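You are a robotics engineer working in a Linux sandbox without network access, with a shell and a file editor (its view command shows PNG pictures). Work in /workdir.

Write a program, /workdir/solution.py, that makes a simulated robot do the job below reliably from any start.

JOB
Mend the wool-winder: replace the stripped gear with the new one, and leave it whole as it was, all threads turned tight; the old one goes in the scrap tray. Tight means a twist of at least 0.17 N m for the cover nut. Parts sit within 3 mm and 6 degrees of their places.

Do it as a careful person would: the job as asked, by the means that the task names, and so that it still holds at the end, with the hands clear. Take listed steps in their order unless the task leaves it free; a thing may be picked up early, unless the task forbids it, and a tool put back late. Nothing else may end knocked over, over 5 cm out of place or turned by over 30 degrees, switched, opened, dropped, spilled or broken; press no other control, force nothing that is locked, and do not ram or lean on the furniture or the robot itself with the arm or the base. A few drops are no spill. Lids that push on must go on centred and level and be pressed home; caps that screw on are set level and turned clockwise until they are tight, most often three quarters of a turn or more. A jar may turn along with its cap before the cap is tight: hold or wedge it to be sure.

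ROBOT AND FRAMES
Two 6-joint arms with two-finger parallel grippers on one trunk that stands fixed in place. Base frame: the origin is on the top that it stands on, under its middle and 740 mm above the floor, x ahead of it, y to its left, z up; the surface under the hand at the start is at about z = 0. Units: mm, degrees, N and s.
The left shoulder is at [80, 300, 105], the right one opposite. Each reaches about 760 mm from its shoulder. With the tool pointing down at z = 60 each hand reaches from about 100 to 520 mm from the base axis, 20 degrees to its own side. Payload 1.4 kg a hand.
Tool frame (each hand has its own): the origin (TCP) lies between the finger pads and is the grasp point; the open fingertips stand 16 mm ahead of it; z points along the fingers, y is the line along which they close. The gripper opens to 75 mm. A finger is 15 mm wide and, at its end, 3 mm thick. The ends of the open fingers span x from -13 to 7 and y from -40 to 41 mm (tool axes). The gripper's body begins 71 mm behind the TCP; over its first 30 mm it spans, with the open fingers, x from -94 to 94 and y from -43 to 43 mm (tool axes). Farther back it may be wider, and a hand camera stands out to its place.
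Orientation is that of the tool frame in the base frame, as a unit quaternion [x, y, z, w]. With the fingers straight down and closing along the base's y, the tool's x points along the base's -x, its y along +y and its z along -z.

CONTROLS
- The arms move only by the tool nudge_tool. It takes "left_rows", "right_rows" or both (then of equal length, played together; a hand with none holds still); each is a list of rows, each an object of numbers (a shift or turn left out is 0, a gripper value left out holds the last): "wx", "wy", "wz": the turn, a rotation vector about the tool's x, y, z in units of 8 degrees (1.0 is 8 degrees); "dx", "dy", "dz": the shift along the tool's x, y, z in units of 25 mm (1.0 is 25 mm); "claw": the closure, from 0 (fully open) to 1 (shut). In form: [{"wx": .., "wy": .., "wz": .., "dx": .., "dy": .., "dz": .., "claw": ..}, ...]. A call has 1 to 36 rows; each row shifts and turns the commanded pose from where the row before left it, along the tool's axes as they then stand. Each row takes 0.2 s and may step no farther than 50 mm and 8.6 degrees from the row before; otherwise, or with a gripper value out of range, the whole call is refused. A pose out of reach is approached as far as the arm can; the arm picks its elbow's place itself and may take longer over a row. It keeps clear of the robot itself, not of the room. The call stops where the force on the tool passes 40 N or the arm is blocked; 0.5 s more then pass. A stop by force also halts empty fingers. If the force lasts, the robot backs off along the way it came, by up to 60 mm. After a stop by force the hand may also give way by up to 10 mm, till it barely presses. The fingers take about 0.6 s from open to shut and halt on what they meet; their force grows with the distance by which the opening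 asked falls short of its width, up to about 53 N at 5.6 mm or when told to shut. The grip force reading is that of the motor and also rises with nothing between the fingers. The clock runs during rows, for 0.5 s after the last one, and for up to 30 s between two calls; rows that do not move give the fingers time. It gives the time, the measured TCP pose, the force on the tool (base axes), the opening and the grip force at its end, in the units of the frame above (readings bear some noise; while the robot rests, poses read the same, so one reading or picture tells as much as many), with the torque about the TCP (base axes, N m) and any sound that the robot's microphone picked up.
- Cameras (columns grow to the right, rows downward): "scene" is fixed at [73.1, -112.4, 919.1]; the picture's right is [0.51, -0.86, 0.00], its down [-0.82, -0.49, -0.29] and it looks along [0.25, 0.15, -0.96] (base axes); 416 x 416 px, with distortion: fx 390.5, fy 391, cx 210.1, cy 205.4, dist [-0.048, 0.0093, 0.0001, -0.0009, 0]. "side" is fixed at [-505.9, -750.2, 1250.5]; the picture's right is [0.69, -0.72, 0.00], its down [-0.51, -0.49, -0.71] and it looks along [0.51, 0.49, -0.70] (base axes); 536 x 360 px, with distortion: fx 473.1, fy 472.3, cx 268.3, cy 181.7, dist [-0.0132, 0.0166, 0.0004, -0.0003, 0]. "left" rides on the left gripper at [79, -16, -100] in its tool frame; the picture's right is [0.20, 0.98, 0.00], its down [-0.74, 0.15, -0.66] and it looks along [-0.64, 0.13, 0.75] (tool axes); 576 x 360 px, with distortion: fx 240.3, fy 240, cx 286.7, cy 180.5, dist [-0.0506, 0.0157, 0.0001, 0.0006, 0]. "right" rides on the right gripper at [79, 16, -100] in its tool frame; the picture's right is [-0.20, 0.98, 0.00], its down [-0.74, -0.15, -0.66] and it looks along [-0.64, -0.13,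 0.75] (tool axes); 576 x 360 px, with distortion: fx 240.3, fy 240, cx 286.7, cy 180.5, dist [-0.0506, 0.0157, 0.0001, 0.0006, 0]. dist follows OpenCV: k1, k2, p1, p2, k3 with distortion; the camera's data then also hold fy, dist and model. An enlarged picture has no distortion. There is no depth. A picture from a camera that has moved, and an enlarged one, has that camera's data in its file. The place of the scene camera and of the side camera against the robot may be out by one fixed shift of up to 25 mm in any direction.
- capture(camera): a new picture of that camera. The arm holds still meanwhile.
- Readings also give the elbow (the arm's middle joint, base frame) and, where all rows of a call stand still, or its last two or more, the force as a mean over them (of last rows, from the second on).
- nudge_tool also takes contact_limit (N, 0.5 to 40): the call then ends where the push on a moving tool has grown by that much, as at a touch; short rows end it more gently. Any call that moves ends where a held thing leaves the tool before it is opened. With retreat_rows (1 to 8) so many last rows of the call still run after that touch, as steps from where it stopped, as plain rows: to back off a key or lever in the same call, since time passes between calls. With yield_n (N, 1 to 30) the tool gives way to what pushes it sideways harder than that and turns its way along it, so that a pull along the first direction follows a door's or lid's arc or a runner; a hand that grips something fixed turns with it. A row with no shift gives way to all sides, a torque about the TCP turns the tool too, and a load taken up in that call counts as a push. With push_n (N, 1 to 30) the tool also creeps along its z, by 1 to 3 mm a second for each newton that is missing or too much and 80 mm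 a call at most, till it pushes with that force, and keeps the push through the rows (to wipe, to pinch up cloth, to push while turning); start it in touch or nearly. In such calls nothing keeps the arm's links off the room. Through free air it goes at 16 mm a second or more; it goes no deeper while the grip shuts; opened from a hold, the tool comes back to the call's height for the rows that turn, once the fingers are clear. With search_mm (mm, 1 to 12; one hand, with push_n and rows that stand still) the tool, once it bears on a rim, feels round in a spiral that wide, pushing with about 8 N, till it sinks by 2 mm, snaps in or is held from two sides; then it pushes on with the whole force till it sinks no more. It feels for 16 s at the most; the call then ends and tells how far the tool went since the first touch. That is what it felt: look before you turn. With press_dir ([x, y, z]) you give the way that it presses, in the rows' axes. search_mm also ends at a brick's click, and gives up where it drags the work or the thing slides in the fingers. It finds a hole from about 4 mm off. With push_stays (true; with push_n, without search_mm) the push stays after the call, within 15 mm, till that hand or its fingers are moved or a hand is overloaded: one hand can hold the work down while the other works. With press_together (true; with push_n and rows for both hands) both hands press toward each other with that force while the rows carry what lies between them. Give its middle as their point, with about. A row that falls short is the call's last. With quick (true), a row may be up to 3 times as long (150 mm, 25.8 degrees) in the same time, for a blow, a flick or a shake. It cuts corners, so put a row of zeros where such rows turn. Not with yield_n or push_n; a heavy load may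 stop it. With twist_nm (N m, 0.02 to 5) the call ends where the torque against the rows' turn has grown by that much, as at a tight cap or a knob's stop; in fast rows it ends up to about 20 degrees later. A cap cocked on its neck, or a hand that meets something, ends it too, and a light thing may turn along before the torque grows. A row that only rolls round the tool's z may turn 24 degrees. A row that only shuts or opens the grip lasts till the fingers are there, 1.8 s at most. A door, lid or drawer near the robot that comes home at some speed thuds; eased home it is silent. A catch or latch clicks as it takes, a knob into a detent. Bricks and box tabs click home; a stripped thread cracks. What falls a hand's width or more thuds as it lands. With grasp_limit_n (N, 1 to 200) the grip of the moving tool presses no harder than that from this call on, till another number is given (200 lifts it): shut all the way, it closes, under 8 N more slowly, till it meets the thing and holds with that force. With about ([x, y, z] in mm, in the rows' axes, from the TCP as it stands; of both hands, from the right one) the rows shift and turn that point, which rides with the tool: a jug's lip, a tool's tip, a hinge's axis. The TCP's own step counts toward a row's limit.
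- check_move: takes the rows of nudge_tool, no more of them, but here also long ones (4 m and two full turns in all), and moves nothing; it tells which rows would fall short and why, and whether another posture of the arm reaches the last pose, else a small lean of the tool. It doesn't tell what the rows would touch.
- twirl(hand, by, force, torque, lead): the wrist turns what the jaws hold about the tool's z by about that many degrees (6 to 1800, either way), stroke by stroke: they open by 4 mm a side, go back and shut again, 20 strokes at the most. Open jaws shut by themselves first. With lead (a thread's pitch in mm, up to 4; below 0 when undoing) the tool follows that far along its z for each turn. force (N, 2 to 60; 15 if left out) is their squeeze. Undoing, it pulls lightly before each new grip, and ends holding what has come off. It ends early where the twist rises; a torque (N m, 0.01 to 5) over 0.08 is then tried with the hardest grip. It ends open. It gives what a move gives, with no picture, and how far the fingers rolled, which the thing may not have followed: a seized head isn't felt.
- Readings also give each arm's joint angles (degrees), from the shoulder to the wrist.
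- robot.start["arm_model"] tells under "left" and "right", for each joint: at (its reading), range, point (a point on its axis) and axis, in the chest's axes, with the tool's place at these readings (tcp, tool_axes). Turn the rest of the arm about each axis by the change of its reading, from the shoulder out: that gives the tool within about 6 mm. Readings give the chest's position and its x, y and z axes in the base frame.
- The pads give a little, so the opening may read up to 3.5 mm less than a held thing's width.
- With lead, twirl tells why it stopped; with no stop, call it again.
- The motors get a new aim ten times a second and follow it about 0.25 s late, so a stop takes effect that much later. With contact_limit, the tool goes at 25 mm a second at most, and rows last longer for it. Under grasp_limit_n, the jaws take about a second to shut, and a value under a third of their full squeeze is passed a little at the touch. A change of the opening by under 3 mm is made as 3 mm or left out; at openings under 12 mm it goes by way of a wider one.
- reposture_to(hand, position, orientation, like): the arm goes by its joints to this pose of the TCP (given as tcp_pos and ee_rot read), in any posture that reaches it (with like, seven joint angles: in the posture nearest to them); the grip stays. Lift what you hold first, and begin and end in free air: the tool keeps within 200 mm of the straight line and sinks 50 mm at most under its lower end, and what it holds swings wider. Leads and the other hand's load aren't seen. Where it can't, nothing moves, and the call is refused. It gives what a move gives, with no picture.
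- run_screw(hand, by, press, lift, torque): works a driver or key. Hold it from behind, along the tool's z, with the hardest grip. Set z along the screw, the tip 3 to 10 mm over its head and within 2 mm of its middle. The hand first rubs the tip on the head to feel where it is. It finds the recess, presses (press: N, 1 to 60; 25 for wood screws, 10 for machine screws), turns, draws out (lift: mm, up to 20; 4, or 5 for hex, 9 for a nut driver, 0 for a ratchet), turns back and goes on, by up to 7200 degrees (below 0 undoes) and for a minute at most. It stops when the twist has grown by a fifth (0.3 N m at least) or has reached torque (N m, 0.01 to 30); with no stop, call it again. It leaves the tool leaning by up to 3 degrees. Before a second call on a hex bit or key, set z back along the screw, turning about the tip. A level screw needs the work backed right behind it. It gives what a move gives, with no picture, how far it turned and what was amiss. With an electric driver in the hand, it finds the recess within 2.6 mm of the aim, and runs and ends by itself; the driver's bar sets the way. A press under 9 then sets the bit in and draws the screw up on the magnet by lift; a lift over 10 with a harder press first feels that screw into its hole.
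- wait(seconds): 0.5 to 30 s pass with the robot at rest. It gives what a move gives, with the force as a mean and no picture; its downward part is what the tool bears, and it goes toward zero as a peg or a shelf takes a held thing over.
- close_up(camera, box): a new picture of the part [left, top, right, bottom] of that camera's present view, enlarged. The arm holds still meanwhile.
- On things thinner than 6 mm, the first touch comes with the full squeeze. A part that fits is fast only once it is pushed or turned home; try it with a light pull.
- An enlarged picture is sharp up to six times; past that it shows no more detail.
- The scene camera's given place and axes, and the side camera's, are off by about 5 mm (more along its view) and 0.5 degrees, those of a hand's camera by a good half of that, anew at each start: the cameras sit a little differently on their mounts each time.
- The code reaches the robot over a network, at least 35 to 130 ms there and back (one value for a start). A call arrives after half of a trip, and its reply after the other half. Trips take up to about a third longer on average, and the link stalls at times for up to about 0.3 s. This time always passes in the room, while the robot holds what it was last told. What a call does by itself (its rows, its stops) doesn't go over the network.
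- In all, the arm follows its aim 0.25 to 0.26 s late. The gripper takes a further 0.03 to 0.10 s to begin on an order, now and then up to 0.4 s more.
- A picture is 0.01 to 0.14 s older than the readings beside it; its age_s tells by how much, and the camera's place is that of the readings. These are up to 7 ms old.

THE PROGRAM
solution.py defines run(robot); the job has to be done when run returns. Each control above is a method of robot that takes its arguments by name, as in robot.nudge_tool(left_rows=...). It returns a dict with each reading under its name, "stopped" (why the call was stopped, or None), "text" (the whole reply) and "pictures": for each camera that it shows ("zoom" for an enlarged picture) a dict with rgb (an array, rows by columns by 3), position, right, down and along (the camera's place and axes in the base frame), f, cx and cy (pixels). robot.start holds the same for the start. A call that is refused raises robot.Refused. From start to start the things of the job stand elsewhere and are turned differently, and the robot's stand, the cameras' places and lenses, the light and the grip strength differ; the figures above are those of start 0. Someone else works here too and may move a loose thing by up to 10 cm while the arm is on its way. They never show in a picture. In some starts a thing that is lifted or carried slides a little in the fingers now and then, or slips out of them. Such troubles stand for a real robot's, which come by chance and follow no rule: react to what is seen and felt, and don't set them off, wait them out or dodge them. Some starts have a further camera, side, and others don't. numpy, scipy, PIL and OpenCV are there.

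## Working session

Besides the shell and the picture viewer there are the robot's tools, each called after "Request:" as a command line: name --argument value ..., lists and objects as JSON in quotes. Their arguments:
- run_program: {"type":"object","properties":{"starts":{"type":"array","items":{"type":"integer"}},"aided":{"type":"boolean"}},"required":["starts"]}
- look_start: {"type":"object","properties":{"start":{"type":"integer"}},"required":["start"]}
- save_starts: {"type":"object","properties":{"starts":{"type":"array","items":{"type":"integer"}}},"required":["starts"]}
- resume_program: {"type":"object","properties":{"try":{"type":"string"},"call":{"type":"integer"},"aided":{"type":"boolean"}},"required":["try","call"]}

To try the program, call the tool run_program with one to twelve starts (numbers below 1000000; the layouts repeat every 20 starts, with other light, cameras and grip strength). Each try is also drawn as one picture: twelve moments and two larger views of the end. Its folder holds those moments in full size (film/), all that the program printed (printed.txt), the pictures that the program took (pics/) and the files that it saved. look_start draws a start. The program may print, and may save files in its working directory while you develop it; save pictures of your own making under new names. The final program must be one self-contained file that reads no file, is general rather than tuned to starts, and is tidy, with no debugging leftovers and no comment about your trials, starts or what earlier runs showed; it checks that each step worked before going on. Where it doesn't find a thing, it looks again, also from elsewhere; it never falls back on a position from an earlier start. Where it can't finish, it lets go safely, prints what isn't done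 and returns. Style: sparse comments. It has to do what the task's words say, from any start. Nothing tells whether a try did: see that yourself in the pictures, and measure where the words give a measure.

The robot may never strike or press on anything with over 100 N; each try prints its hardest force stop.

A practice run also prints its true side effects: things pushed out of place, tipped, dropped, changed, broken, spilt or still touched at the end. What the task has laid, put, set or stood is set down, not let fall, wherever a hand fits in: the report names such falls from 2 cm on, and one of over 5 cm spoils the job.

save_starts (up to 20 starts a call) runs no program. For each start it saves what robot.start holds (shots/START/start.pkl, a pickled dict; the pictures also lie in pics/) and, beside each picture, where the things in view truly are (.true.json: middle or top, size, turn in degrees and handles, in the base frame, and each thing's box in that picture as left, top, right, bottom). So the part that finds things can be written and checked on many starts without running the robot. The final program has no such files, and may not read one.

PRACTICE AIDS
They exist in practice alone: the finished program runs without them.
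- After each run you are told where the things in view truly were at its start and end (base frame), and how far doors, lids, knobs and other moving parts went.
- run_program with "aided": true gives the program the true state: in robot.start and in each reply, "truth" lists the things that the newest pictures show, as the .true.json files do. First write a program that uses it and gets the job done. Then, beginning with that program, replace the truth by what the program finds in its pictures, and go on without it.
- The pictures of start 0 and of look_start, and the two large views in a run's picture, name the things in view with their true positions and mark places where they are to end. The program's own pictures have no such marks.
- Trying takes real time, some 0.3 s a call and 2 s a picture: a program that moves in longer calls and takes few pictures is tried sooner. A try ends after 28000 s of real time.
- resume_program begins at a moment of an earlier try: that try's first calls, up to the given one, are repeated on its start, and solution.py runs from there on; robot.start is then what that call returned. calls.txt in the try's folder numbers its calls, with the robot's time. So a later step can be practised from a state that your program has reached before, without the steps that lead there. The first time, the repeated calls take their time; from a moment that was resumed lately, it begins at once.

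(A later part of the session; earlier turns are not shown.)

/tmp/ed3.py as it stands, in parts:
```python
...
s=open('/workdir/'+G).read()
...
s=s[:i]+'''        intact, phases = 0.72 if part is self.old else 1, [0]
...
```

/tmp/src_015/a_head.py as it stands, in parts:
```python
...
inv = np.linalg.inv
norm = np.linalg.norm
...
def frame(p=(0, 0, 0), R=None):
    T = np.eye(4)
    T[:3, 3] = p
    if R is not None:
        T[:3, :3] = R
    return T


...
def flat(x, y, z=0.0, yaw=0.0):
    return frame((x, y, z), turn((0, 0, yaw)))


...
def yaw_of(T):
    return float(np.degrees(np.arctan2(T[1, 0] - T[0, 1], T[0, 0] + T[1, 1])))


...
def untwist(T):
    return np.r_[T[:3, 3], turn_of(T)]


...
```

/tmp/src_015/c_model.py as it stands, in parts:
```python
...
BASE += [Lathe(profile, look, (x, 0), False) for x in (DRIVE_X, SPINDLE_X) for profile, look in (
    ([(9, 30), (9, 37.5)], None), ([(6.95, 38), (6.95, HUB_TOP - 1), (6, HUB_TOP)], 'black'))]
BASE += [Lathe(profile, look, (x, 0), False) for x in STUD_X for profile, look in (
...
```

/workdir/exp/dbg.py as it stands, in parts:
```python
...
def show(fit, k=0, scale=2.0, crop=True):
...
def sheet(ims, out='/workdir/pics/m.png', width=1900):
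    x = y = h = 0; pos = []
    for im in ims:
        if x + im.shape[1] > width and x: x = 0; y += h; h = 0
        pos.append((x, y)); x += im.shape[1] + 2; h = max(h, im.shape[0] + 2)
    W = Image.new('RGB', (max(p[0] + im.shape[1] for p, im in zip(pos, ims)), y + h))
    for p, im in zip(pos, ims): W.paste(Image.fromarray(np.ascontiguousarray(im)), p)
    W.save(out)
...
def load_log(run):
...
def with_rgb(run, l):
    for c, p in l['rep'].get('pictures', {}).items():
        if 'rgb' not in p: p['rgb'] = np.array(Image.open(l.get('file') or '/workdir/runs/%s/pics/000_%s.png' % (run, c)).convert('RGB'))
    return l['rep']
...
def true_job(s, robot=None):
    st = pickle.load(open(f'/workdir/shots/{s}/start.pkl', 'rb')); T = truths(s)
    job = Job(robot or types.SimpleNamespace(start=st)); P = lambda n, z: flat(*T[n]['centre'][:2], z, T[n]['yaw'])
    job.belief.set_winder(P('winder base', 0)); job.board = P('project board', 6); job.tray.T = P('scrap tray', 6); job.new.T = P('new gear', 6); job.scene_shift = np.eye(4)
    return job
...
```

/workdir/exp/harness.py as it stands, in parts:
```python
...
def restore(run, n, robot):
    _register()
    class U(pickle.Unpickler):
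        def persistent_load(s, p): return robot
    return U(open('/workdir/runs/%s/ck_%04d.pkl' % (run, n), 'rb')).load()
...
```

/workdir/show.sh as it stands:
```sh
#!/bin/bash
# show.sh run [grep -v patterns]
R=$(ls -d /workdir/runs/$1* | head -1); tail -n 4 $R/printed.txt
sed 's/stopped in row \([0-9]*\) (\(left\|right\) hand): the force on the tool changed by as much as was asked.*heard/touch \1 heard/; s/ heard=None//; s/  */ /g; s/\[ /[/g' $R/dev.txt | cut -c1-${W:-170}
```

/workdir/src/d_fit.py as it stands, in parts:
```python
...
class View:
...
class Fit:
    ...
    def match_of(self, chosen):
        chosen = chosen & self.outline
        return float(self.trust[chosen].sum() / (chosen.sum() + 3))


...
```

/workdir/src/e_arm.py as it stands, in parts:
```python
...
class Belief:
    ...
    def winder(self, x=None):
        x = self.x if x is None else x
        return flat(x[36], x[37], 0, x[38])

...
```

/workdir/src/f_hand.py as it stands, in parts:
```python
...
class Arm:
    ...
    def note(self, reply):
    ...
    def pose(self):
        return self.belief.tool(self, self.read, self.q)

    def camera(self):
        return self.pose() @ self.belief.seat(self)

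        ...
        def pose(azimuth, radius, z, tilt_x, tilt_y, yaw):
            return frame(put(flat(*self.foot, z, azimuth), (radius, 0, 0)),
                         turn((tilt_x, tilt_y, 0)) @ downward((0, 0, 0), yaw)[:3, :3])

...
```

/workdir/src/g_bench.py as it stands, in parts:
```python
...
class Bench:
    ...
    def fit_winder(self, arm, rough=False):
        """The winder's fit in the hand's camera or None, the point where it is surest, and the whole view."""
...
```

```bash
cd /workdir && cat > /tmp/wf.py <<'E'
# winder fits at given runs/calls: python3 wf.py run:n,n   (n = call number of any picture of the group)
exec(open('/workdir/exp/dbg.py').read())
def group(run, L, n):
    while L[n]['name'] == 'close_up': n -= 1
    views, k = [], n
    while k in L and len(views) < 4 and (k == n or L[k]['name'] == 'close_up'):
        views.append(View(list(with_rgb(run, L[k])['pictures'].values())[0])); k += 1
    return n, views
def job_at(run, L, n):
    cks = sorted(int(f[-8:-4]) for f in glob.glob(f'/workdir/runs/{run}/ck_*.pkl'))
    F = []
    with open(f'/workdir/runs/{run}/fits.pkl', 'rb') as f:
        while True:
            try: F.append(pickle.load(f))
            except EOFError: break
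    job = restore(run, min([c for c in cks if c >= n] or cks[-1:]), types.SimpleNamespace(n=n, t=0))
    k = n - 1
    while L[k]['name'] != 'nudge_tool': k -= 1
    for a in job.arms: a.note(L[k]['rep'])
    return job
if __name__ == '__main__':
    ims = []
    for a in sys.argv[1:]:
        run, ns = a.split(':'); L = {l['n']: l for l in load_log(run)}
        for n in map(int, ns.split(',')):
            n, views = group(run, L, n); job = job_at(run, L, n); arm = job.left
            arm.look = lambda *a, **k: views; arm.read = views[0].T @ inv(arm.mount)
            keep = []; F_ = Fit
            def Fit(*a, **k): keep.append(F_(*a, **k)); return keep[-1]
            job.fit_winder(arm); Fit = F_; f = keep[0]
            print(run, n, len(views), '%.2f' % f.match, f.count, ['%d:%.2f/%d' % (s, f.match_of(f.solid == s), (f.outline & (f.solid == s)).sum()) for s in np.unique(f.solid)])
            ims += [show(f, k, 1.6, False) for k in range(len(f.probes))]
    sheet(ims)
E
python3 - <<'E'
exec(open('/workdir/exp/dbg.py').read())
for run,a,b in (('018_start55',856,870),('018_start25',736,747)):
    L={l['n']:l for l in load_log(run)}
    print([(n,L[n]['name'][:4]) for n in range(a,b)])
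E
```

```text
[(856, 'nudg'), (857, 'nudg'), (858, 'nudg'), (859, 'nudg'), (860, 'capt'), (861, 'clos'), (862, 'clos'), (863, 'nudg'), (864, 'nudg'), (865, 'nudg'), (866, 'nudg'), (867, 'nudg'), (868, 'capt'), (869, 'clos')]
[(736, 'nudg'), (737, 'capt'), (738, 'clos'), (739, 'clos'), (740, 'nudg'), (741, 'nudg'), (742, 'nudg'), (743, 'nudg'), (744, 'nudg'), (745, 'capt'), (746, 'clos')]
```

```bash
cd /workdir && python3 /tmp/wf.py 018_start55:868 018_start25:745
```

```text
   winder tries ['0.41', '0.41', '0.42'] 395
018_start55 868 2 0.41 395 ['0:0.72/226', '9:0.32/27', '16:0.82/142']
   winder tries ['0.40', '0.40', '0.41'] 381
018_start25 745 2 0.40 381 ['0:0.84/224', '9:0.27/19', '16:0.76/138']
```

View /workdir/pics/m.png

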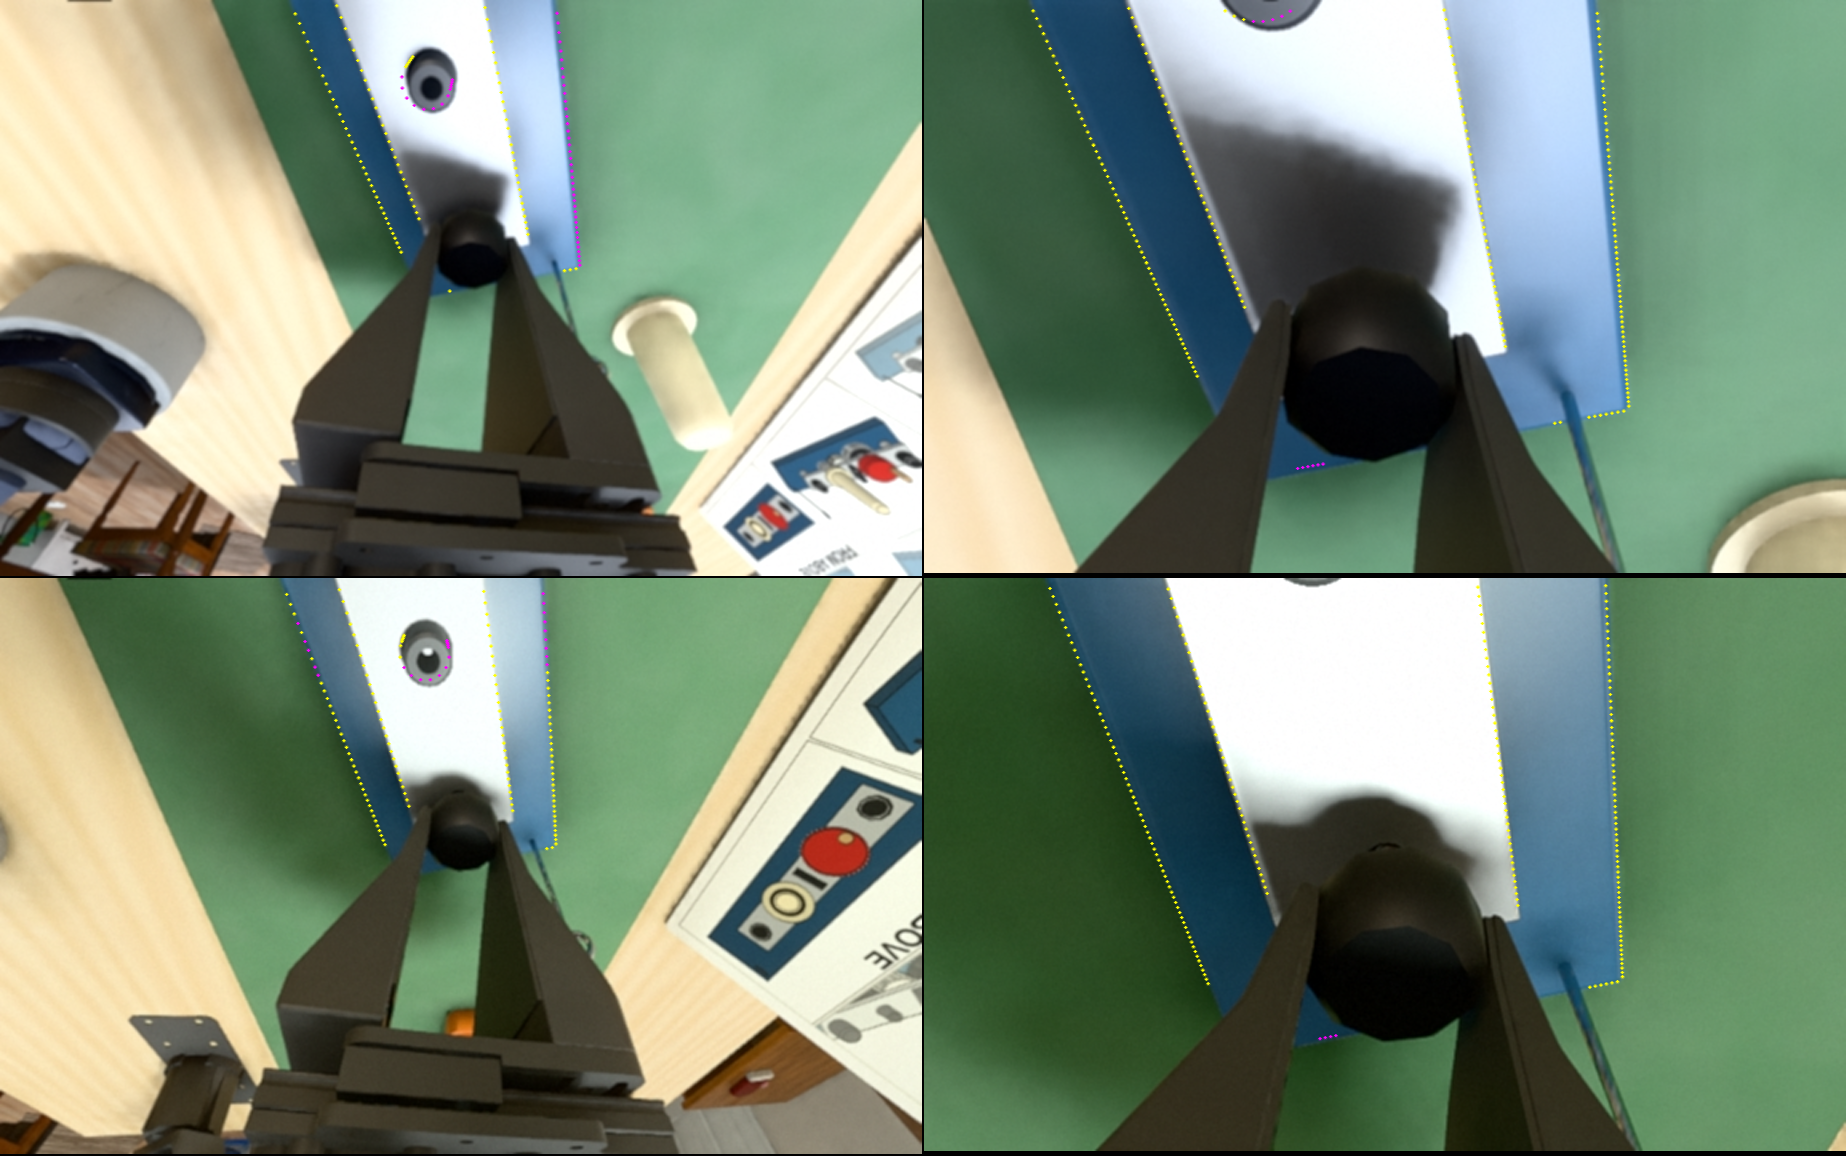

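```bash
cd /workdir && cat > /tmp/wb.py <<'E'
# batch of winder fits: python3 wb.py tag step runs...
exec(open('/tmp/wf.py').read().split("if __name__")[0])
say = lambda *a, **k: None
def load_fits(run):
    F = []
    with open(f'/workdir/runs/{run}/fits.pkl', 'rb') as f:
        while True:
            try: F.append(pickle.load(f))
            except EOFError: return F
def cases(run, L):
    out = []
    for n, l in L.items():
        if l['name'] == 'capture' and l['kw']['camera'] == 'left' and n + 1 in L and L[n + 1]['name'] == 'close_up' and n > 60:
            out.append(n)
    return out
def setup(run, L, F, n):
    job = job_at(run, L, n); fresh = true_job(0); job.base.solids = fresh.base.solids
    for a, b in zip(job.parts, fresh.parts): a.solids = b.solids
    f = min(F, key=lambda f: abs(f['n'] - n)); W = job.belief.winder(); arm = job.left
    for a in job.arms: a.held = None
    for p, T in zip(job.parts, f['poses']):
        S = inv(W @ p.seat) @ T
        if p is job.base: continue
        if norm((T - f['tools'][0][0])[:2, 3]) < 6 and f['tools'][0][1] < p.width + 3 and arm.width < p.width + 3 and S[2, 3] > 8: p.holder, p.T = arm, inv(f['tools'][0][0]) @ T
        elif norm(S[:2, 3]) < 4 and S[2, 3] < 8 and p is not job.tray: p.holder, p.T = 'winder', p.seat @ flat(0, 0, max(0, S[2, 3]) * (p in job.nuts), yaw_of(S) * (p.period < 360))
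        else: p.holder, p.T = None, T
    return job
if __name__ == '__main__':
  out = []
  for run in sys.argv[3:]:
    L = {l['n']: l for l in load_log(run)}; F = load_fits(run)
    for n in cases(run, L)[::int(sys.argv[2])]:
        n, views = group(run, L, n); job = setup(run, L, F, n); arm = job.left
        if norm((arm.pose() - job.belief.winder())[:2, 3]) > 140: continue
        arm.look = lambda *a, **k: views; arm.read = views[0].T @ inv(arm.mount)
        keep = []; F_ = Fit
        def Fit(*a, **k):
            keep.append(F_(*a, **k)); keep[-1].real = keep[-1].match; keep[-1].match = 1; return keep[-1]
        _, c, _ = job.fit_winder(arm); Fit = F_; f = keep[0]
        gap = untwist(inv(job.belief.winder() @ frame(c)) @ arm.camera() @ f.T @ frame(c))
        out.append((run, n, f.real, f.match_of(f.outline), f.count, gap))
        for v in L.values():
            for p in v['rep'].get('pictures', {}).values(): p.pop('rgb', None)
  pickle.dump(out, open('/tmp/wb_%s.pkl' % sys.argv[1], 'wb'))
  m = np.array([o[2] for o in out]); print(sys.argv[1], len(m), np.percentile(m, [0, 5, 10, 25, 50, 75]), 'gap rms', np.sqrt(np.median(np.array([o[5] for o in out]) ** 2, 0)))
E
export OMP_NUM_THREADS=1; time (python3 /tmp/wb.py a1 2 018_start55 018_start57 018_start58 & python3 /tmp/wb.py a2 2 018_start25 018_start49 018_start54; wait)
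sed -i "s/(\[(6.95, 38), (6.95, HUB_TOP - 1), (6, HUB_TOP)\], 'black')/([(6.95, 38), (6.95, HUB_TOP - 1), (6, HUB_TOP)], 'dark')/" src/c_model.py
time (python3 /tmp/wb.py b1 2 018_start55 018_start57 018_start58 & python3 /tmp/wb.py b2 2 018_start25 018_start49 018_start54; wait)
```

```text
a1 85 [0.41 0.43 0.53 0.66 0.7  0.74] gap rms [0.37 0.27 0.16 0.18 0.12 0.15]
a2 89 [0.26 0.53 0.61 0.67 0.73 0.77] gap rms [0.31 0.3  0.16 0.13 0.1  0.11]
b1 85 [0.51 0.56 0.6  0.64 0.7  0.75] gap rms [0.38 0.27 0.18 0.19 0.16 0.15]
b2 89 [0.27 0.55 0.64 0.68 0.72 0.77] gap rms [0.31 0.29 0.18 0.13 0.1  0.1 ]
real	1m27.086s
user	2m35.088s
sys	0m1.265s

real	1m11.488s
user	2m14.328s
sys	0m0.823s
```

```bash
cd /workdir && python3 - <<'E'
import pickle, numpy as np
np.set_printoptions(precision=2,suppress=True,linewidth=170)
A=pickle.load(open('/tmp/wb_a1.pkl','rb'))+pickle.load(open('/tmp/wb_a2.pkl','rb'))
B=pickle.load(open('/tmp/wb_b1.pkl','rb'))+pickle.load(open('/tmp/wb_b2.pkl','rb'))
for a,b in zip(A,B):
    if min(a[2],b[2])<0.57: print(a[0],a[1],'%.2f->%.2f all %.2f'%(a[2],b[2],b[3]),b[4],a[5],b[5])
E
W=200 ./show.sh 018_start44 > /tmp/o.txt; N=$(grep -n "SETBACK" /tmp/o.txt | head -1 | cut -d: -f1); sed -n "$((N-12)),$((N+34))p" /tmp/o.txt
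```

```text
018_start55 395 0.43->0.63 all 0.75 371 [ 0.57  0.24 -0.36  0.18  0.25  0.01] [ 0.56  0.24 -0.36  0.19  0.24  0.01]
018_start55 462 0.41->0.65 all 0.76 371 [ 0.45 -0.05  0.04  0.19  0.03 -0.02] [ 0.75 -0.05 -0.    0.2   0.22 -0.02]
018_start55 868 0.42->0.53 all 0.75 399 [ 0.12 -1.03  0.15  1.28  0.44 -0.62] [ 0.61 -1.04  0.14  1.24  0.2  -0.56]
018_start55 908 0.43->0.55 all 0.75 393 [-0.87 -0.04  0.23  1.2   0.31 -0.08] [-0.54 -0.05  0.23  1.22  0.41 -0.08]
018_start55 954 0.53->0.62 all 0.78 525 [ 0.04 -0.14  0.15  1.05  0.08 -0.17] [ 0.25 -0.14  0.13  1.04  0.23 -0.18]
018_start55 1037 0.56->0.59 all 0.76 547 [ 1.27 -1.21  0.34  1.1   0.18 -0.45] [ 1.26 -1.21  0.34  1.09  0.26 -0.46]
018_start55 1050 0.44->0.56 all 0.76 401 [ 0.06 -0.12  0.19  0.94  0.38 -0.2 ] [ 0.36 -0.12  0.17  0.94  0.54 -0.21]
018_start55 1095 0.42->0.51 all 0.76 402 [-0.05  0.13  0.33  0.92  0.34 -0.27] [ 0.18  0.13  0.33  0.92  0.4  -0.28]
018_start55 1139 0.45->0.60 all 0.76 395 [-0.53 -0.08  0.25  0.86  0.38 -0.11] [-0.26 -0.08  0.22  0.86  0.55 -0.12]
018_start55 1185 0.43->0.58 all 0.76 391 [-0.39  1.    0.05  0.97  0.4  -0.06] [-0.01  1.    0.01  0.97  0.59 -0.07]
018_start58 618 0.54->0.51 all 0.69 826 [-0.35  0.8   1.17 -0.27  0.77 -0.34] [-0.41  0.42 -0.31 -0.13 -0.43 -0.06]
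018_start25 338 0.57->0.72 all 0.83 380 [ 0.35  0.06  0.03 -0.05  0.    0.1 ] [ 0.31  0.06  0.09 -0.01  0.02  0.07]
018_start25 400 0.53->0.68 all 0.82 389 [ 0.93  0.33 -0.06 -0.24 -0.39  0.29] [ 0.88  0.32 -0.06 -0.22 -0.41  0.29]
018_start25 540 0.56->0.57 all 0.70 243 [ 0.69  0.53 -3.    0.6  -0.41  0.17] [ 0.72  0.53 -2.93  0.56 -0.37  0.18]
018_start25 745 0.40->0.48 all 0.80 384 [-1.99  1.01 -0.45  0.72 -0.87  0.06] [-1.95  1.01 -0.45  0.74 -0.82  0.04]
018_start25 767 0.54->0.59 all 0.67 191 [-1.62  2.6  -0.25 -0.01  0.34  0.83] [-1.45  2.79 -0.52 -0.01  0.31  0.78]
018_start25 1005 0.52->0.52 all 0.58 1317 [ 0.18  0.54 -0.01 -0.22  0.03  0.08] [ 0.17  0.54 -0.02 -0.22  0.03  0.08]
018_start49 622 0.26->0.27 all 0.34 1249 [ 1.33 -0.78 -0.23 -0.78 -0.06  0.04] [ 1.32 -0.79 -0.24 -0.76 -0.07  0.04]
018_start54 572 0.26->0.27 all 0.32 1247 [-0.25  0.26 -0.22 -0.67 -0.19  0.01] [-0.26  0.23 -0.2  -0.59 -0.19 -0.01]
018_start54 615 0.53->0.53 all 0.73 967 [-0.99  0.75 -0.32  0.2   0.02  0.09] [-0.98  0.76 -0.3   0.18  0.04  0.08]
 spot cover 16 0.63 (349.9 234.8 6.0 yaw -66.0 tilt 0.0) was (351.5 222.6 6.5 yaw -66.9 tilt 0.5)
 wide 0.26 0.25
 sight 591 cover 0.26 536 [1.49 -2.45 -0.28 -0.56 0.04 -0.52] (348.3 232.4 5.7 yaw -66.6 tilt 0.6)
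 spot cover 130 0.63 (349.3 236.5 6.0 yaw -66.4 tilt 0.0) was (351.5 222.6 6.5 yaw -66.9 tilt 0.5)
 wide 0.26 0.26
 sight 594 cover 0.26 538 [3.1 -2.77 0.23 -0.87 0.25 -0.07] (348.0 232.6 6.2 yaw -66.4 tilt 0.9)
 spot cover 16 0.56 (361.3 207.1 6.0 yaw -66.3 tilt 0.0) was (351.5 222.6 6.5 yaw -66.9 tilt 0.5)
 wide 0.05 0.24
 sight 599 cover 0.24 567 [-9.22 -2.65 -0.44 -0.39 0.57 -0.22] (355.2 214.5 5.6 yaw -66.5 tilt 0.7)
 spot cover 130 0.55 (361.8 207.6 6.0 yaw -65.8 tilt 0.0) was (351.5 222.6 6.5 yaw -66.9 tilt 0.5)
 wide 0.05 0.24
 sight 602 cover 0.24 568 [-8.92 -3.41 -0.13 -0.57 0.63 -0.67] (355.1 214.4 5.9 yaw -66.5 tilt 0.8)
SETBACK the cover is not to be seen 
 truth winder base [305.0, 77.0, 52.0] -68.0 0 [6.0, 97.0]
 truth gear cover [345.0, 217.0, 16.0] -68.0 0 [6.0, 25.0]
 truth cover nut [190.0, 121.0, 15.0] 91.0 0 [6.0, 24.0]
 truth cover nut [406.0, 86.0, 15.0] 174.0 0 [6.0, 24.0]
== checkpoint 603 setback t=957
 winder left 0.73 1071 [-0.33 0.41 0.84 -0.28 0.13 0.12] play [-0.28 -0.24 -0.42] (314.2 83.2 0.0 yaw -66.6 tilt 0.0)
 candidates [('1.08', array([356. , 225.73, 9. ])), ('0.79', array([353.38, 187.75, 49.67])), ('0.79', array([343.94, 267.7 , 7. ])), ('0.79', array([334.02, 239.27, 46.2 ]))]
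== checkpoint 622 sheets cover [356. 225.73 9. ] t=998
 shapes [('1.26', '(350.9 224.0 6.4 yaw -66.9 tilt 2.0)', '2'), ('1.24', '(351.2 223.3 7.2 yaw -66.4 tilt 2.3)', '2'), ('1.24', '(351.2 224.0 8.7 yaw -66.6 tilt 2.4)', '2'), ('0.80', '(341.5 218.9 37.
 sight 625 cover 0.82 586 [0.6 1.2 0.02 2.59 0.13 0.34] (352.2 224.0 6.4 yaw -66.5 tilt 0.6)
 truth gear cover [345.0, 217.0, 16.0] -68.0 0 [6.0, 25.0]
 truth cover nut [190.0, 121.0, 15.0] 91.0 0 [6.0, 24.0]
 truth cover nut [406.0, 86.0, 15.0] 174.0 0 [6.0, 24.0]
 fetch left pitch 0 (352.4 222.9 28.9 yaw 23.5 tilt 0.6) 9.5
 sight 631 cover 0.81 720 [0.36 -1.77 -0.41 -1.06 -0.15 -0.21] (350.7 222.9 5.9 yaw -66.7 tilt 0.5)
 at grasp [-0.02 -0.3 0.58 0.06 -0.06 -0.01] [0.2 -0.3 0.2]
 sight 639 cover 0.81 675 [-0.95 1.1 0.32 0.38 0.21 0.3 ] (352.0 223.0 25.2 yaw -66.6 tilt 0.3)
 sight 643 cover 0.81 676 [0.19 -0.04 0.47 -0.04 -0.13 -0.1 ] (351.6 222.3 24.2 yaw -66.8 tilt 0.3)
 [645] touch 13
 lower [-0.23 0.02 0.36] [0.07 -0.3 -0.02] [0.6 -0.2 1.3] True
 sight 650 cover 0.81 745 [-0.6 -0.17 -0.01 -0.74 0.05 0.02] (351.6 223.7 6.3 yaw -66.6 tilt 0.4)
 truth gear cover [346.0, 217.0, 16.0] -68.0 0 [6.0, 25.0]
 truth cover nut [190.0, 121.0, 15.0] 91.0 0 [6.0, 24.0]
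 truth cover nut [406.0, 86.0, 15.0] 174.0 0 [6.0, 24.0]
===== lay_on cover n 651 t 1030 13:44:35
 spot cover 16 0.63 (352.2 231.9 6.0 yaw -65.5 tilt 0.0) was (351.6 223.7 6.3 yaw -66.6 tilt 0.4)
 wide 0.26 0.79
 sight 657 cover 0.79 541 [7.16 -3.35 0.11 -0.76 0.32 -0.85] (352.1 224.0 6.1 yaw -66.4 tilt 0.8)
 sight 662 cover 0.80 733 [0.73 -1.13 -0.32 0.2 -0.24 -0.26] (351.4 222.9 5.8 yaw -66.6 tilt 0.6)
 at grasp [-0.16 0.29 -0.52 -0.01 0.05 -0.1 ] [0.3 -0.4 -0.4]
 sight 670 cover 0.81 674 [-0.88 -0.44 0.88 -0.03 0.12 0. ] (351.0 223.7 21.4 yaw -66.6 tilt 0.3)
 winder left 0.79 327 [0.25 -1.48 0.08 0.25 0.14 -0.33] play [0.79 0.54 -0.02] (314.4 83.1 0.0 yaw -66.7 tilt 0.0)
 sight 682 cover 0.79 675 [0.39 0.41 0.08 0.27 0.02 -0.08] (308.7 97.8 68.7 yaw -66.4 tilt 0.4)
 offer 68.4 [-0.62 0.59 0.33 0.44 -0. 0.23]
```

```bash
cd /workdir && W=200 ./show.sh 018_start46 > /tmp/o.txt; N=$(grep -n "SETBACK" /tmp/o.txt | head -1 | cut -d: -f1); sed -n "$((N-10)),$((N+44))p" /tmp/o.txt | grep -v "truth cover nut"
```

```text
 sight 538 new gear 0.78 24 [0.53 -1.48 -2.32 -1.43 -0.33 -0.08] (302.8 85.2 20.5 yaw 43.1 tilt 1.1)
 seat 1.2 0.5 1.1
 truth winder base [309.0, 81.0, 52.0] -54.0 0 [6.0, 97.0]
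 truth new gear [305.0, 87.0, 29.0] -152.0 0 [20.0, 38.0]
== checkpoint 539 lay_on t=860
===== lay_on cover n 539 t 860 13:36:03
 spot cover 16 0.51 (349.7 172.3 6.0 yaw -55.1 tilt 0.0) was (346.7 177.1 6.7 yaw -54.4 tilt 0.6)
 sight 545 cover 0.84 563 [-4.62 -1.13 0.82 -0.48 0.13 0.79] (346.1 175.4 6.8 yaw -54.3 tilt 0.5)
 wide 0.01 0.01
 sight 550 cover 0.01 728 [-0.63 2.43 1.97 0.04 0. -0.33] (347.8 177.3 8.8 yaw -54.7 tilt 0.5)
SETBACK the cover is not where it was 
 truth winder base [309.0, 81.0, 52.0] -54.0 0 [6.0, 97.0]
 truth gear cover [380.0, 217.0, 16.0] -56.0 0 [6.0, 25.0]
== checkpoint 551 setback t=870
 winder left 0.73 1021 [0.31 -1.22 0.81 -0.38 0.22 -0.2 ] play [0.37 0.67 -0.44] (306.1 80.2 0.0 yaw -54.3 tilt 0.0)
===== lay_on cover n 560 t 883 13:36:51
 spot cover 16 0.35 (357.3 159.0 6.0 yaw -56.7 tilt 0.0) was (346.1 175.4 6.8 yaw -54.3 tilt 0.5)
 wide 0.00 0.01
 sight 566 cover 0.00 595 [-1.03 3.64 1.28 -0.09 -0.01 0.77] (359.8 161.9 7.3 yaw -55.9 tilt 0.1)
 spot cover 130 0.51 (446.1 132.1 6.0 yaw -27.6 tilt 0.0) was (346.1 175.4 6.8 yaw -54.3 tilt 0.5)
 wide 0.11 0.11
 sight 569 cover 0.11 687 [3.15 0.14 -1.45 -0.58 1.55 1.64] (449.0 130.7 4.5 yaw -26.0 tilt 1.7)
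 spot cover 16 0.35 (347.6 155.0 6.0 yaw -67.1 tilt 0.0) was (346.1 175.4 6.8 yaw -54.3 tilt 0.5)
 wide 0.00 0.00
 sight 574 cover 0.00 546 [-0.03 2.77 1.68 0.03 -0.01 1.59] (350.1 156.1 7.7 yaw -65.5 tilt 0.0)
 spot cover 130 0.49 (409.8 82.4 6.0 yaw -21.5 tilt 0.0) was (346.1 175.4 6.8 yaw -54.3 tilt 0.5)
 wide 0.11 0.11
 sight 577 cover 0.11 454 [-1.25 -1.87 -0.22 -1.07 0.29 1.86] (408.0 81.1 5.8 yaw -19.6 tilt 1.1)
SETBACK the cover is not to be seen 
 truth winder base [309.0, 81.0, 52.0] -54.0 0 [6.0, 97.0]
 truth gear cover [380.0, 217.0, 16.0] -56.0 0 [6.0, 25.0]
== checkpoint 578 setback t=897
 winder left 0.76 1135 [0.3 -1.15 0.62 -0.17 0.3 -0.16] play [0.39 0.74 -0.35] (306.1 80.2 0.0 yaw -54.3 tilt 0.0)
 candidates [('0.70', array([383.78, 208.92, 11. ])), ('0.69', array([382.77, 219.2 , 9.29])), ('0.67', array([198.49, 276.31, 9. ])), ('0.62', array([441.08, 106.22, 9. ]))]
== checkpoint 597 sheets cover [383.78 208.92 11. ] t=937
 shapes [('1.19', '(377.9 217.2 6.0 yaw -55.3 tilt 0.0)', '0'), ('1.19', '(377.2 217.0 6.6 yaw -55.6 tilt 2.0)', '2'), ('1.19', '(377.4 215.9 6.9 yaw -56.3 tilt 4.9)', '5'), ('0.70', '(365.2 212.9 37.
 sight 600 cover 0.84 616 [-0.6 0.71 0.02 0.44 0.26 -0.28] (378.1 218.1 6.0 yaw -55.6 tilt 0.5)
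 truth gear cover [380.0, 217.0, 16.0] -56.0 0 [6.0, 25.0]
 fetch left pitch 0 (378.6 217.1 28.5 yaw 34.4 tilt 0.5) 9.5
 sight 606 cover 0.81 732 [0.39 -0.82 -0.82 -0.67 -0.18 -0.05] (377.7 217.3 5.2 yaw -55.7 tilt 0.3)
 at grasp [-0.18 -0.1 0.32 -0.05 0.21 0.1 ] [-0.1 -0.4 0.4]
 sight 617 cover 0.81 678 [0.39 -0.05 0.33 -0.04 -0.17 -0.07] (378.2 217.6 22.9 yaw -55.7 tilt 0.3)
 sight 621 cover 0.81 674 [0.22 0.24 -0.62 0.11 -0.03 0.1 ] (358.5 214.4 24.5 yaw -55.8 tilt 0.3)
 [623] touch 14
 lower [-0.85 -0.12 0. ] [0.02 -0.26 0.11] [-0.9 -0.4 -1.7] True
 sight 628 cover 0.84 737 [0.6 -0.03 -0.3 -0.53 0.22 0.06] (357.7 212.6 5.7 yaw -55.6 tilt 0.3)
 truth gear cover [360.0, 213.0, 16.0] -55.0 0 [6.0, 25.0]
```

```bash
cd /workdir && for s in 49 58; do W=200 ./show.sh 018_start$s > /tmp/o.txt; N=$(grep -n "SETBACK" /tmp/o.txt | head -1 | cut -d: -f1); sed -n "$((N-10)),$((N+24))p" /tmp/o.txt | grep -v "truth cover nut"; echo; done
```

```text
 sight 454 stripped gear 0.69 57 [-0.24 0.17 0.77 0.2 1.39 -0.42] (278.6 2.1 7.3 yaw 133.9 tilt 1.1)
 truth stripped gear [277.0, 4.0, 15.0] 134.0 0 [6.0, 24.0]
== checkpoint 455 lift_off t=799
===== scrap stripped gear n 455 t 799 13:36:17
 tray 0.94 (168.8 -118.5 6.0 yaw -114.2 tilt 0.0) was (164.4 -119.3 6.0 yaw -114.2 tilt 0.0)
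 spot stripped gear 16 0.99 (281.2 1.7 6.0 yaw 133.9 tilt 0.0) was (278.6 2.1 7.3 yaw 133.9 tilt 1.1)
 sight 462 stripped gear 0.60 59 [0.78 0.42 0.57 -0.76 -0. 0.31] (280.3 2.0 6.6 yaw 134.2 tilt 0.8)
 sight 465 stripped gear 0.70 54 [2.07 0.2 -0.15 0.25 -0.81 0.1 ] (278.7 3.4 6.4 yaw 134.3 tilt 1.0)
 at grasp [-0.01 0.35 0.42 -0.04 0.09 -0.18] [1.5 1.2 2.4]
 [470] stopped in row 2 (right hand): the held thing left the tool; the commanded pose is now the measured one
SETBACK the stripped gear has slipped out 
 truth winder base [277.0, 203.0, 52.0] -90.0 0 [6.0, 97.0]
 truth stripped gear [277.0, 4.0, 15.0] 127.0 0 [6.0, 24.0]
== checkpoint 471 setback t=825
 winder left 0.77 1084 [0.45 -0.28 0.09 -0.02 0.11 -0.02] play [0.15 0.34 -0.06] (280.1 201.9 0.0 yaw -90.2 tilt 0.0)
 candidates [('1.26', array([281.47, 4.13, 15. ])), ('1.15', array([280.97, -1.84, 15. ])), ('1.11', array([265.51, 4.62, 51. ])), ('0.97', array([263.01, 0.66, 53. ]))]
== checkpoint 490 sheets stripped gear [281.47 4.13 15. ] t=865
 shapes [('1.59', '(278.6 2.6 9.7 yaw 134.5 tilt 15.0)', '15'), ('1.58', '(278.8 2.8 7.9 yaw 134.5 tilt 8.9)', '9'), ('1.58', '(280.8 2.7 5.8 yaw 135.6 tilt 1.0)', '1'), ('1.60', '(279.2 3.1 8.5 yaw 1
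 sight 491 stripped gear 0.61 58 [-1.69 -0.05 -1.13 -6.53 10.35 -5.12] (280.1 1.9 7.1 yaw 126.8 tilt 1.5)
 truth stripped gear [277.0, 4.0, 15.0] 127.0 0 [6.0, 24.0]
 fetch left pitch 0 (280.3 2.6 34.7 yaw -113.2 tilt 1.5) 15.5
 sight 495 stripped gear 0.67 54 [0.18 1.87 -0.74 -0.23 0.46 -0.35] (278.5 0.9 6.4 yaw 126.5 tilt 1.6)
 at grasp [-0.25 0.23 -0.52 -0.1 -0.06 -0.18] [-0.7 1.2 0.4]
 sight 501 stripped gear 0.65 34 [0.63 -1.66 0.04 -0.35 -0.06 0.6 ] (280.4 2.3 24.9 yaw 126.9 tilt 1.1)
 sight 503 stripped gear 0.64 34 [0.06 -0.04 0.5 -0.07 -0.02 0.09] (277.9 2.9 25.1 yaw -173.4 tilt 0.1)
 [505] touch 13
 lower [-0.56 0.54 -0.06] [0.13 0.09 0.19] [0.5 -1.5 1.7] True
 sight 508 stripped gear 0.64 56 [-0.48 -0.08 1.39 1.11 0.74 0.28] (278.2 3.7 7.3 yaw -172.7 tilt 1.2)
 truth stripped gear [275.0, 5.0, 15.0] -173.0 0 [6.0, 24.0]
===== scrap stripped gear n 509 t 890 13:39:22
 tray 0.94 (168.6 -118.0 6.0 yaw -114.1 tilt 0.0) was (168.8 -118.5 6.0 yaw -114.2 tilt 0.0)
 spot stripped gear 16 0.99 (278.9 3.7 6.0 yaw -172.7 tilt 0.0) was (278.2 3.7 7.3 yaw -172.7 tilt 1.2)
 sight 516 stripped gear 0.58 57 [0.46 0.81 0.63 -0.43 0.67 -0.07] (278.5 2.8 6.6 yaw -172.8 tilt 0.8)
 sight 519 stripped gear 0.66 55 [1.09 -1.46 -0.18 -0.52 -0.79 0.38] (277.3 4.1 6.5 yaw -172.4 tilt 1.0)
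 at grasp [0.39 0.01 -0.06 0.12 0.15 0.04] [-0.5 -0.3 1. ]

 [365] touch 12
 lower [1.05 -0.96 0.89] [0.12 -0. -0.31] [-0.7 1.5 0.2] True
 sight 368 cover nut 0.80 194 [0.51 0.15 0.37 0.35 -0.04 -0.93] (367.3 13.5 7.3 yaw 46.3 tilt 0.4)
== checkpoint 369 unscrew t=666
===== lift_off cover n 369 t 666 13:26:41
 winder left 0.78 1627 [0.21 -1.67 0.12 0.01 0.06 0.14] play [0.79 -0.21 -0.08] (335.7 159.0 0.0 yaw -117.6 tilt 0.0)
 at grasp [0.16 0.19 0.89 -0.22 -0.05 -0.05] [0.6 0.1 2.1]
 [380] stopped in row 13 (left hand): the held thing left the tool; the commanded pose is now the measured one
SETBACK the cover has slipped out 
 truth winder base [324.0, 164.0, 52.0] -117.0 0 [6.0, 97.0]
 truth gear cover [331.0, 178.0, 49.0] -117.0 0 [39.0, 58.0]
== checkpoint 381 setback t=680
 winder tries ['0.46', '0.46', '0.46'] 1235
 winder left 0.46 1235 [0.86 -0.79 0.47 0.09 0.18 0.03] play [0.57 0.32 -0.27] (335.3 158.7 0.0 yaw -117.6 tilt 0.0)
 winder tries ['0.54', '0.53', '0.53'] 1499
 winder left 0.54 1499 [-1.11 -1.23 -1.52 1.2 -0.44 -0.03] play [0.01 -0.03 0.97] (334.5 160.3 0.0 yaw -117.5 tilt 0.0)
 sight 397 cover 0.82 711 [-0.37 0.57 -1.05 -0.04 0.06 0.04] (342.2 173.7 40.3 yaw -117.4 tilt 0.1)
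===== lift_off cover n 397 t 691 13:27:53
 winder tries ['0.59', '0.59', '0.59'] 1601
 winder left 0.59 1601 [0.88 -0.39 -1.01 1.23 -0.27 -0.21] play [0.02 0.01 0.74] (333.6 159.7 0.0 yaw -117.6 tilt 0.0)
 at grasp [0.05 0.28 -0.25 -0.2 -0.15 0.12] [0. -0.3 0.4]
 sight 410 cover 0.79 670 [-0.69 0.87 -0.29 -0.23 -0.28 0.01] (343.5 173.1 61.7 yaw -117.7 tilt 0.2)
 sight 414 cover 0.73 673 [-0.26 -0.01 0.04 0.2 0.06 -0.05] (267.9 238.1 25.6 yaw -118.0 tilt 0.1)
 [416] touch 11
 lower [0.47 -0.33 1.36] [-0.07 0.34 -0.04] [-0.7 0.7 0.1] True
 [417] touch 3
 lower [0.38 -0.12 1.37] [-0.1 0.23 -0.04] [-0.7 0.2 -1.2] True
 sight 422 cover 0.77 747 [0.46 0.07 0.27 -0.13 -0.08 -0.08] (269.5 236.2 7.6 yaw -117.8 tilt 0.4)
 truth gear cover [258.0, 240.0, 16.0] -117.0 0 [6.0, 25.0]
```

```bash
cd /workdir && W=170 ./show.sh 018_start49 > /tmp/o.txt; grep -n "truth winder base\|=====" /tmp/o.txt | head -20; sed -n 18,80p /tmp/o.txt
```

```text
2:===== prepare n 0 t 0 12:45:58
15:===== pull_off cone n 39 t 57 12:47:40
37: truth winder base [281.0, 212.0, 51.0] -89.0 0 [6.0, 97.0]
48:===== pull_off hand wheel n 93 t 147 12:54:08
70: truth winder base [281.0, 213.0, 51.0] -89.0 0 [6.0, 97.0]
81:===== unscrew cover nut n 148 t 242 13:01:18
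117:===== unscrew cover nut n 237 t 450 13:14:53
169:===== lift_off cover n 410 t 739 13:33:32
182:===== lift_off stripped gear n 437 t 769 13:35:06
192:===== scrap stripped gear n 455 t 799 13:36:17
200: truth winder base [277.0, 203.0, 52.0] -90.0 0 [6.0, 97.0]
218:===== scrap stripped gear n 509 t 890 13:39:22
234:===== lay_on new gear n 535 t 929 13:40:52
265: truth winder base [277.0, 203.0, 52.0] -90.0 0 [6.0, 97.0]
268:===== lay_on cover n 600 t 1010 13:44:10
292: truth winder base [277.0, 203.0, 52.0] -90.0 0 [6.0, 97.0]
297:===== screw_on cover nut n 672 t 1059 13:46:50
361: truth winder base [278.0, 204.0, 52.0] -90.0 0 [6.0, 97.0]
365:===== screw_on cover nut n 802 t 1307 14:03:09
436: truth winder base [277.0, 204.0, 52.0] -91.0 0 [6.0, 97.0]
 check 5 every row is in reach
 winder right 0.78 864 [-1.37 1.84 -1.06 0.11 0.22 -0.58] play [-0.7 0.21 0.19] (282.0 212.0 0.0 yaw -88.9 tilt 0.0)
 winder right 0.75 777 [0.65 0.51 -0.03 0.14 0.11 -0.02] play [-0.26 0.31 0.02] (282.0 212.0 0.0 yaw -88.9 tilt 0.0)
 [57] touch 7
 lower [0.59 1.73 2.82] [0.3 -0.13 -0.03] [-0.4 0.4 0.3] True
 [58] touch 5
 lower [0.68 1.92 3.02] [0.54 -0.28 -0.05] [-0.3 -0.3 0.4] True
 bear right -8 [0.52 -2.4 -2.15] [-1.05 0.2 -0.21] [0.4 -0.3 7.1] 0.0
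 bear right -16 [-0.66 -3.53 -4.51] [-1.19 0.3 -0.07] [-0.1 -1.9 14.5] 0.0
 bear right -24 [-2.33 -4.55 -6.68] [-1.56 0.38 0.14] [-0.6 -3.3 19.7] 0.0
 winder left 0.77 1945 [0.03 -0.07 0. -0.11 -0.07 -0.1 ] play [0.01 0. 0. ] (281.9 212.1 0.0 yaw -88.9 tilt 0.0)
 at grasp [-0.2 -0.2 0.25 0.09 0.04 0.21] [0.2 -0.5 -0.4]
 bear left 4 [-0.8 0.09 0.59] [0. -0.11 -0.12] [1. -0.5 -0.9] 30.0
 bear left 8 [-1.01 0.08 1.28] [0. -0. -0.23] [1.5 0.2 -1.6] 30.0
 bear left 12 [-1.61 -0.23 1.77] [0.01 -0.11 -0.34] [1.1 0.6 -7.5] 30.0
 bear left 16 [-1.92 -0.43 1.66] [0.12 -0.11 -0.46] [-0.5 1.3 -7.5] 30.0
 bear left 20 [-1.82 0.27 2.07] [0.01 -0.11 -0.34] [0.9 1.1 -12.4] 30.0
 [77] heard=pop
 bear left 24 [-3.56 -0.47 6.74] [-0.34 0.11 -0.23] [0.6 0.7 -1.2] 30.0
 truth winder base [281.0, 212.0, 51.0] -89.0 0 [6.0, 97.0]
 truth winding cone [278.0, 188.0, 106.0] -78.0 1 [67.0, 144.0]
 sight 84 cone 0.72 119 [-0.06 0.12 -0.01 0.14 0.22 0.01] (278.0 187.8 68.5 yaw -88.9 tilt 0.8)
 sight 86 cone 0.74 119 [-0.15 -0.06 0.29 -0.1 -0.22 -0. ] (360.7 11.9 25.1 yaw -89.0 tilt 0.6)
 [88] touch 11
 lower [0.12 -1.02 1.97] [0.14 -0.23 -0.29] [-1.2 1.6 -0.1] True
 [89] touch 4
 lower [0.12 -1.22 1.87] [0.14 -0.23 -0.29] [-1.7 0. -1.2] True
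 sight 92 cone 0.79 192 [-1.1 1.64 -0.03 0.09 -0.35 -0. ] (364.6 12.3 7.8 yaw -89.2 tilt 0.4)
 truth winding cone [361.0, 11.0, 44.0] -78.0 0 [6.0, 82.0]
== checkpoint 93 pull_off t=147
===== pull_off hand wheel n 93 t 147 12:54:08
 winder left 0.80 1777 [-1.12 0.78 -0.19 -0.05 -0.09 0.2 ] play [-0.44 -0.7 0.1 ] (282.1 212.3 0.0 yaw -89.0 tilt 0.0)
 hold 31.79315876810591 (275.7 128.8 75.1 yaw -37.1 tilt 50.0) [76. 0. 62.4]
 check 6 every row is in reach
 winder right 0.76 1157 [-1.41 -1. 0.14 -0.31 -0.04 0.12] play [0.37 -0.79 -0.02] (282.2 212.6 0.0 yaw -88.7 tilt 0.0)
 winder right 0.80 811 [-1.14 -0.84 0.2 0.15 -0.05 -0.01] play [0.54 -0.7 -0.07] (282.2 212.5 0.0 yaw -88.8 tilt 0.0)
 [113] touch 12
 lower [0.86 3.16 1.68] [1.06 -0.22 0.08] [0.5 0.5 0.1] True
 [114] touch 9
 lower [0.16 1.69 1.91] [0.06 -0.09 -0.32] [-0.2 0. -0.2] True
 bear right -8 [-0.47 -1.71 -2.65] [-1.18 0.14 -0.01] [0.2 0.4 5.3] 0.0
 bear right -16 [-1.64 -2.96 -6.29] [-1.83 0.46 0.05] [-1.5 -3.4 12.1] 0.0
 bear right -24 [-1.53 -5.11 -9.61] [-1.93 0.64 0.03] [-0.8 -3.8 18.9] 0.0
 winder left 0.80 1727 [-0.9 0.6 -0.21 -0.05 -0.07 0.15] play [-0.41 -0.64 0.13] (282.3 212.6 0.0 yaw -88.8 tilt 0.0)
 at grasp [-0.35 0.19 -0.74 -0.04 0.32 0.38] [-1.3 -0.4 0.1]
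 bear left 4 [0.18 0.49 1.1 ] [0.24 -0.08 0.17] [1.2 -0.7 -1. ] 53.0
 bear left 8 [0.28 0.9 1.4 ] [0.24 -0.24 0.33] [-1.7 -0.9 -1.2] 53.0
 bear left 12 [0.27 0.99 1.89] [0.32 0.01 0.33] [-0.6 0.7 -7.1] 53.0
 bear left 16 [0.37 0.99 2.09] [0.48 -0.15 0.33] [0.3 0. -6. ] 53.0
 bear left 20 [0.47 0.99 2.2 ] [0.4 -0.24 0.33] [1.3 -1. -10.1] 53.0
 [132] heard=pop
 bear left 24 [1.33 2.57 5.81] [0.89 -0.55 0.34] [-0.8 -1.6 -0.5] 53.0
 truth winder base [281.0, 213.0, 51.0] -89.0 0 [6.0, 97.0]
 truth hand wheel [283.0, 270.0, 89.0] -89.0 2 [68.0, 109.0]
 sight 139 hand wheel 0.78 212 [0.55 0.14 0.1 -0.24 0.01 -2.25] (284.7 270.4 70.8 yaw -91.4 tilt 2.6)
 sight 141 hand wheel 0.74 212 [0.3 0.21 0.31 -0.01 -0.03 -0.03] (377.4 470.5 21.7 yaw -91.1 tilt 0.6)
 [143] touch 11
 lower [-0.67 0.32 1.13] [-0.16 -0.13 -0.14] [1.1 -0.2 0.6] True
 [144] touch 4
 lower [-0.47 0.22 1.02] [-0.07 -0.2 -0.22] [-0.2 -1.2 0.3] True
 sight 147 hand wheel 0.72 248 [0.53 -0.02 0.82 -0.31 0.33 0.52] (376.5 467.8 1.8 yaw -91.0 tilt 0.3)
 truth hand wheel [376.0, 469.0, 19.0] -89.0 0 [0.0, 38.0]
== checkpoint 148 pull_off t=242
```

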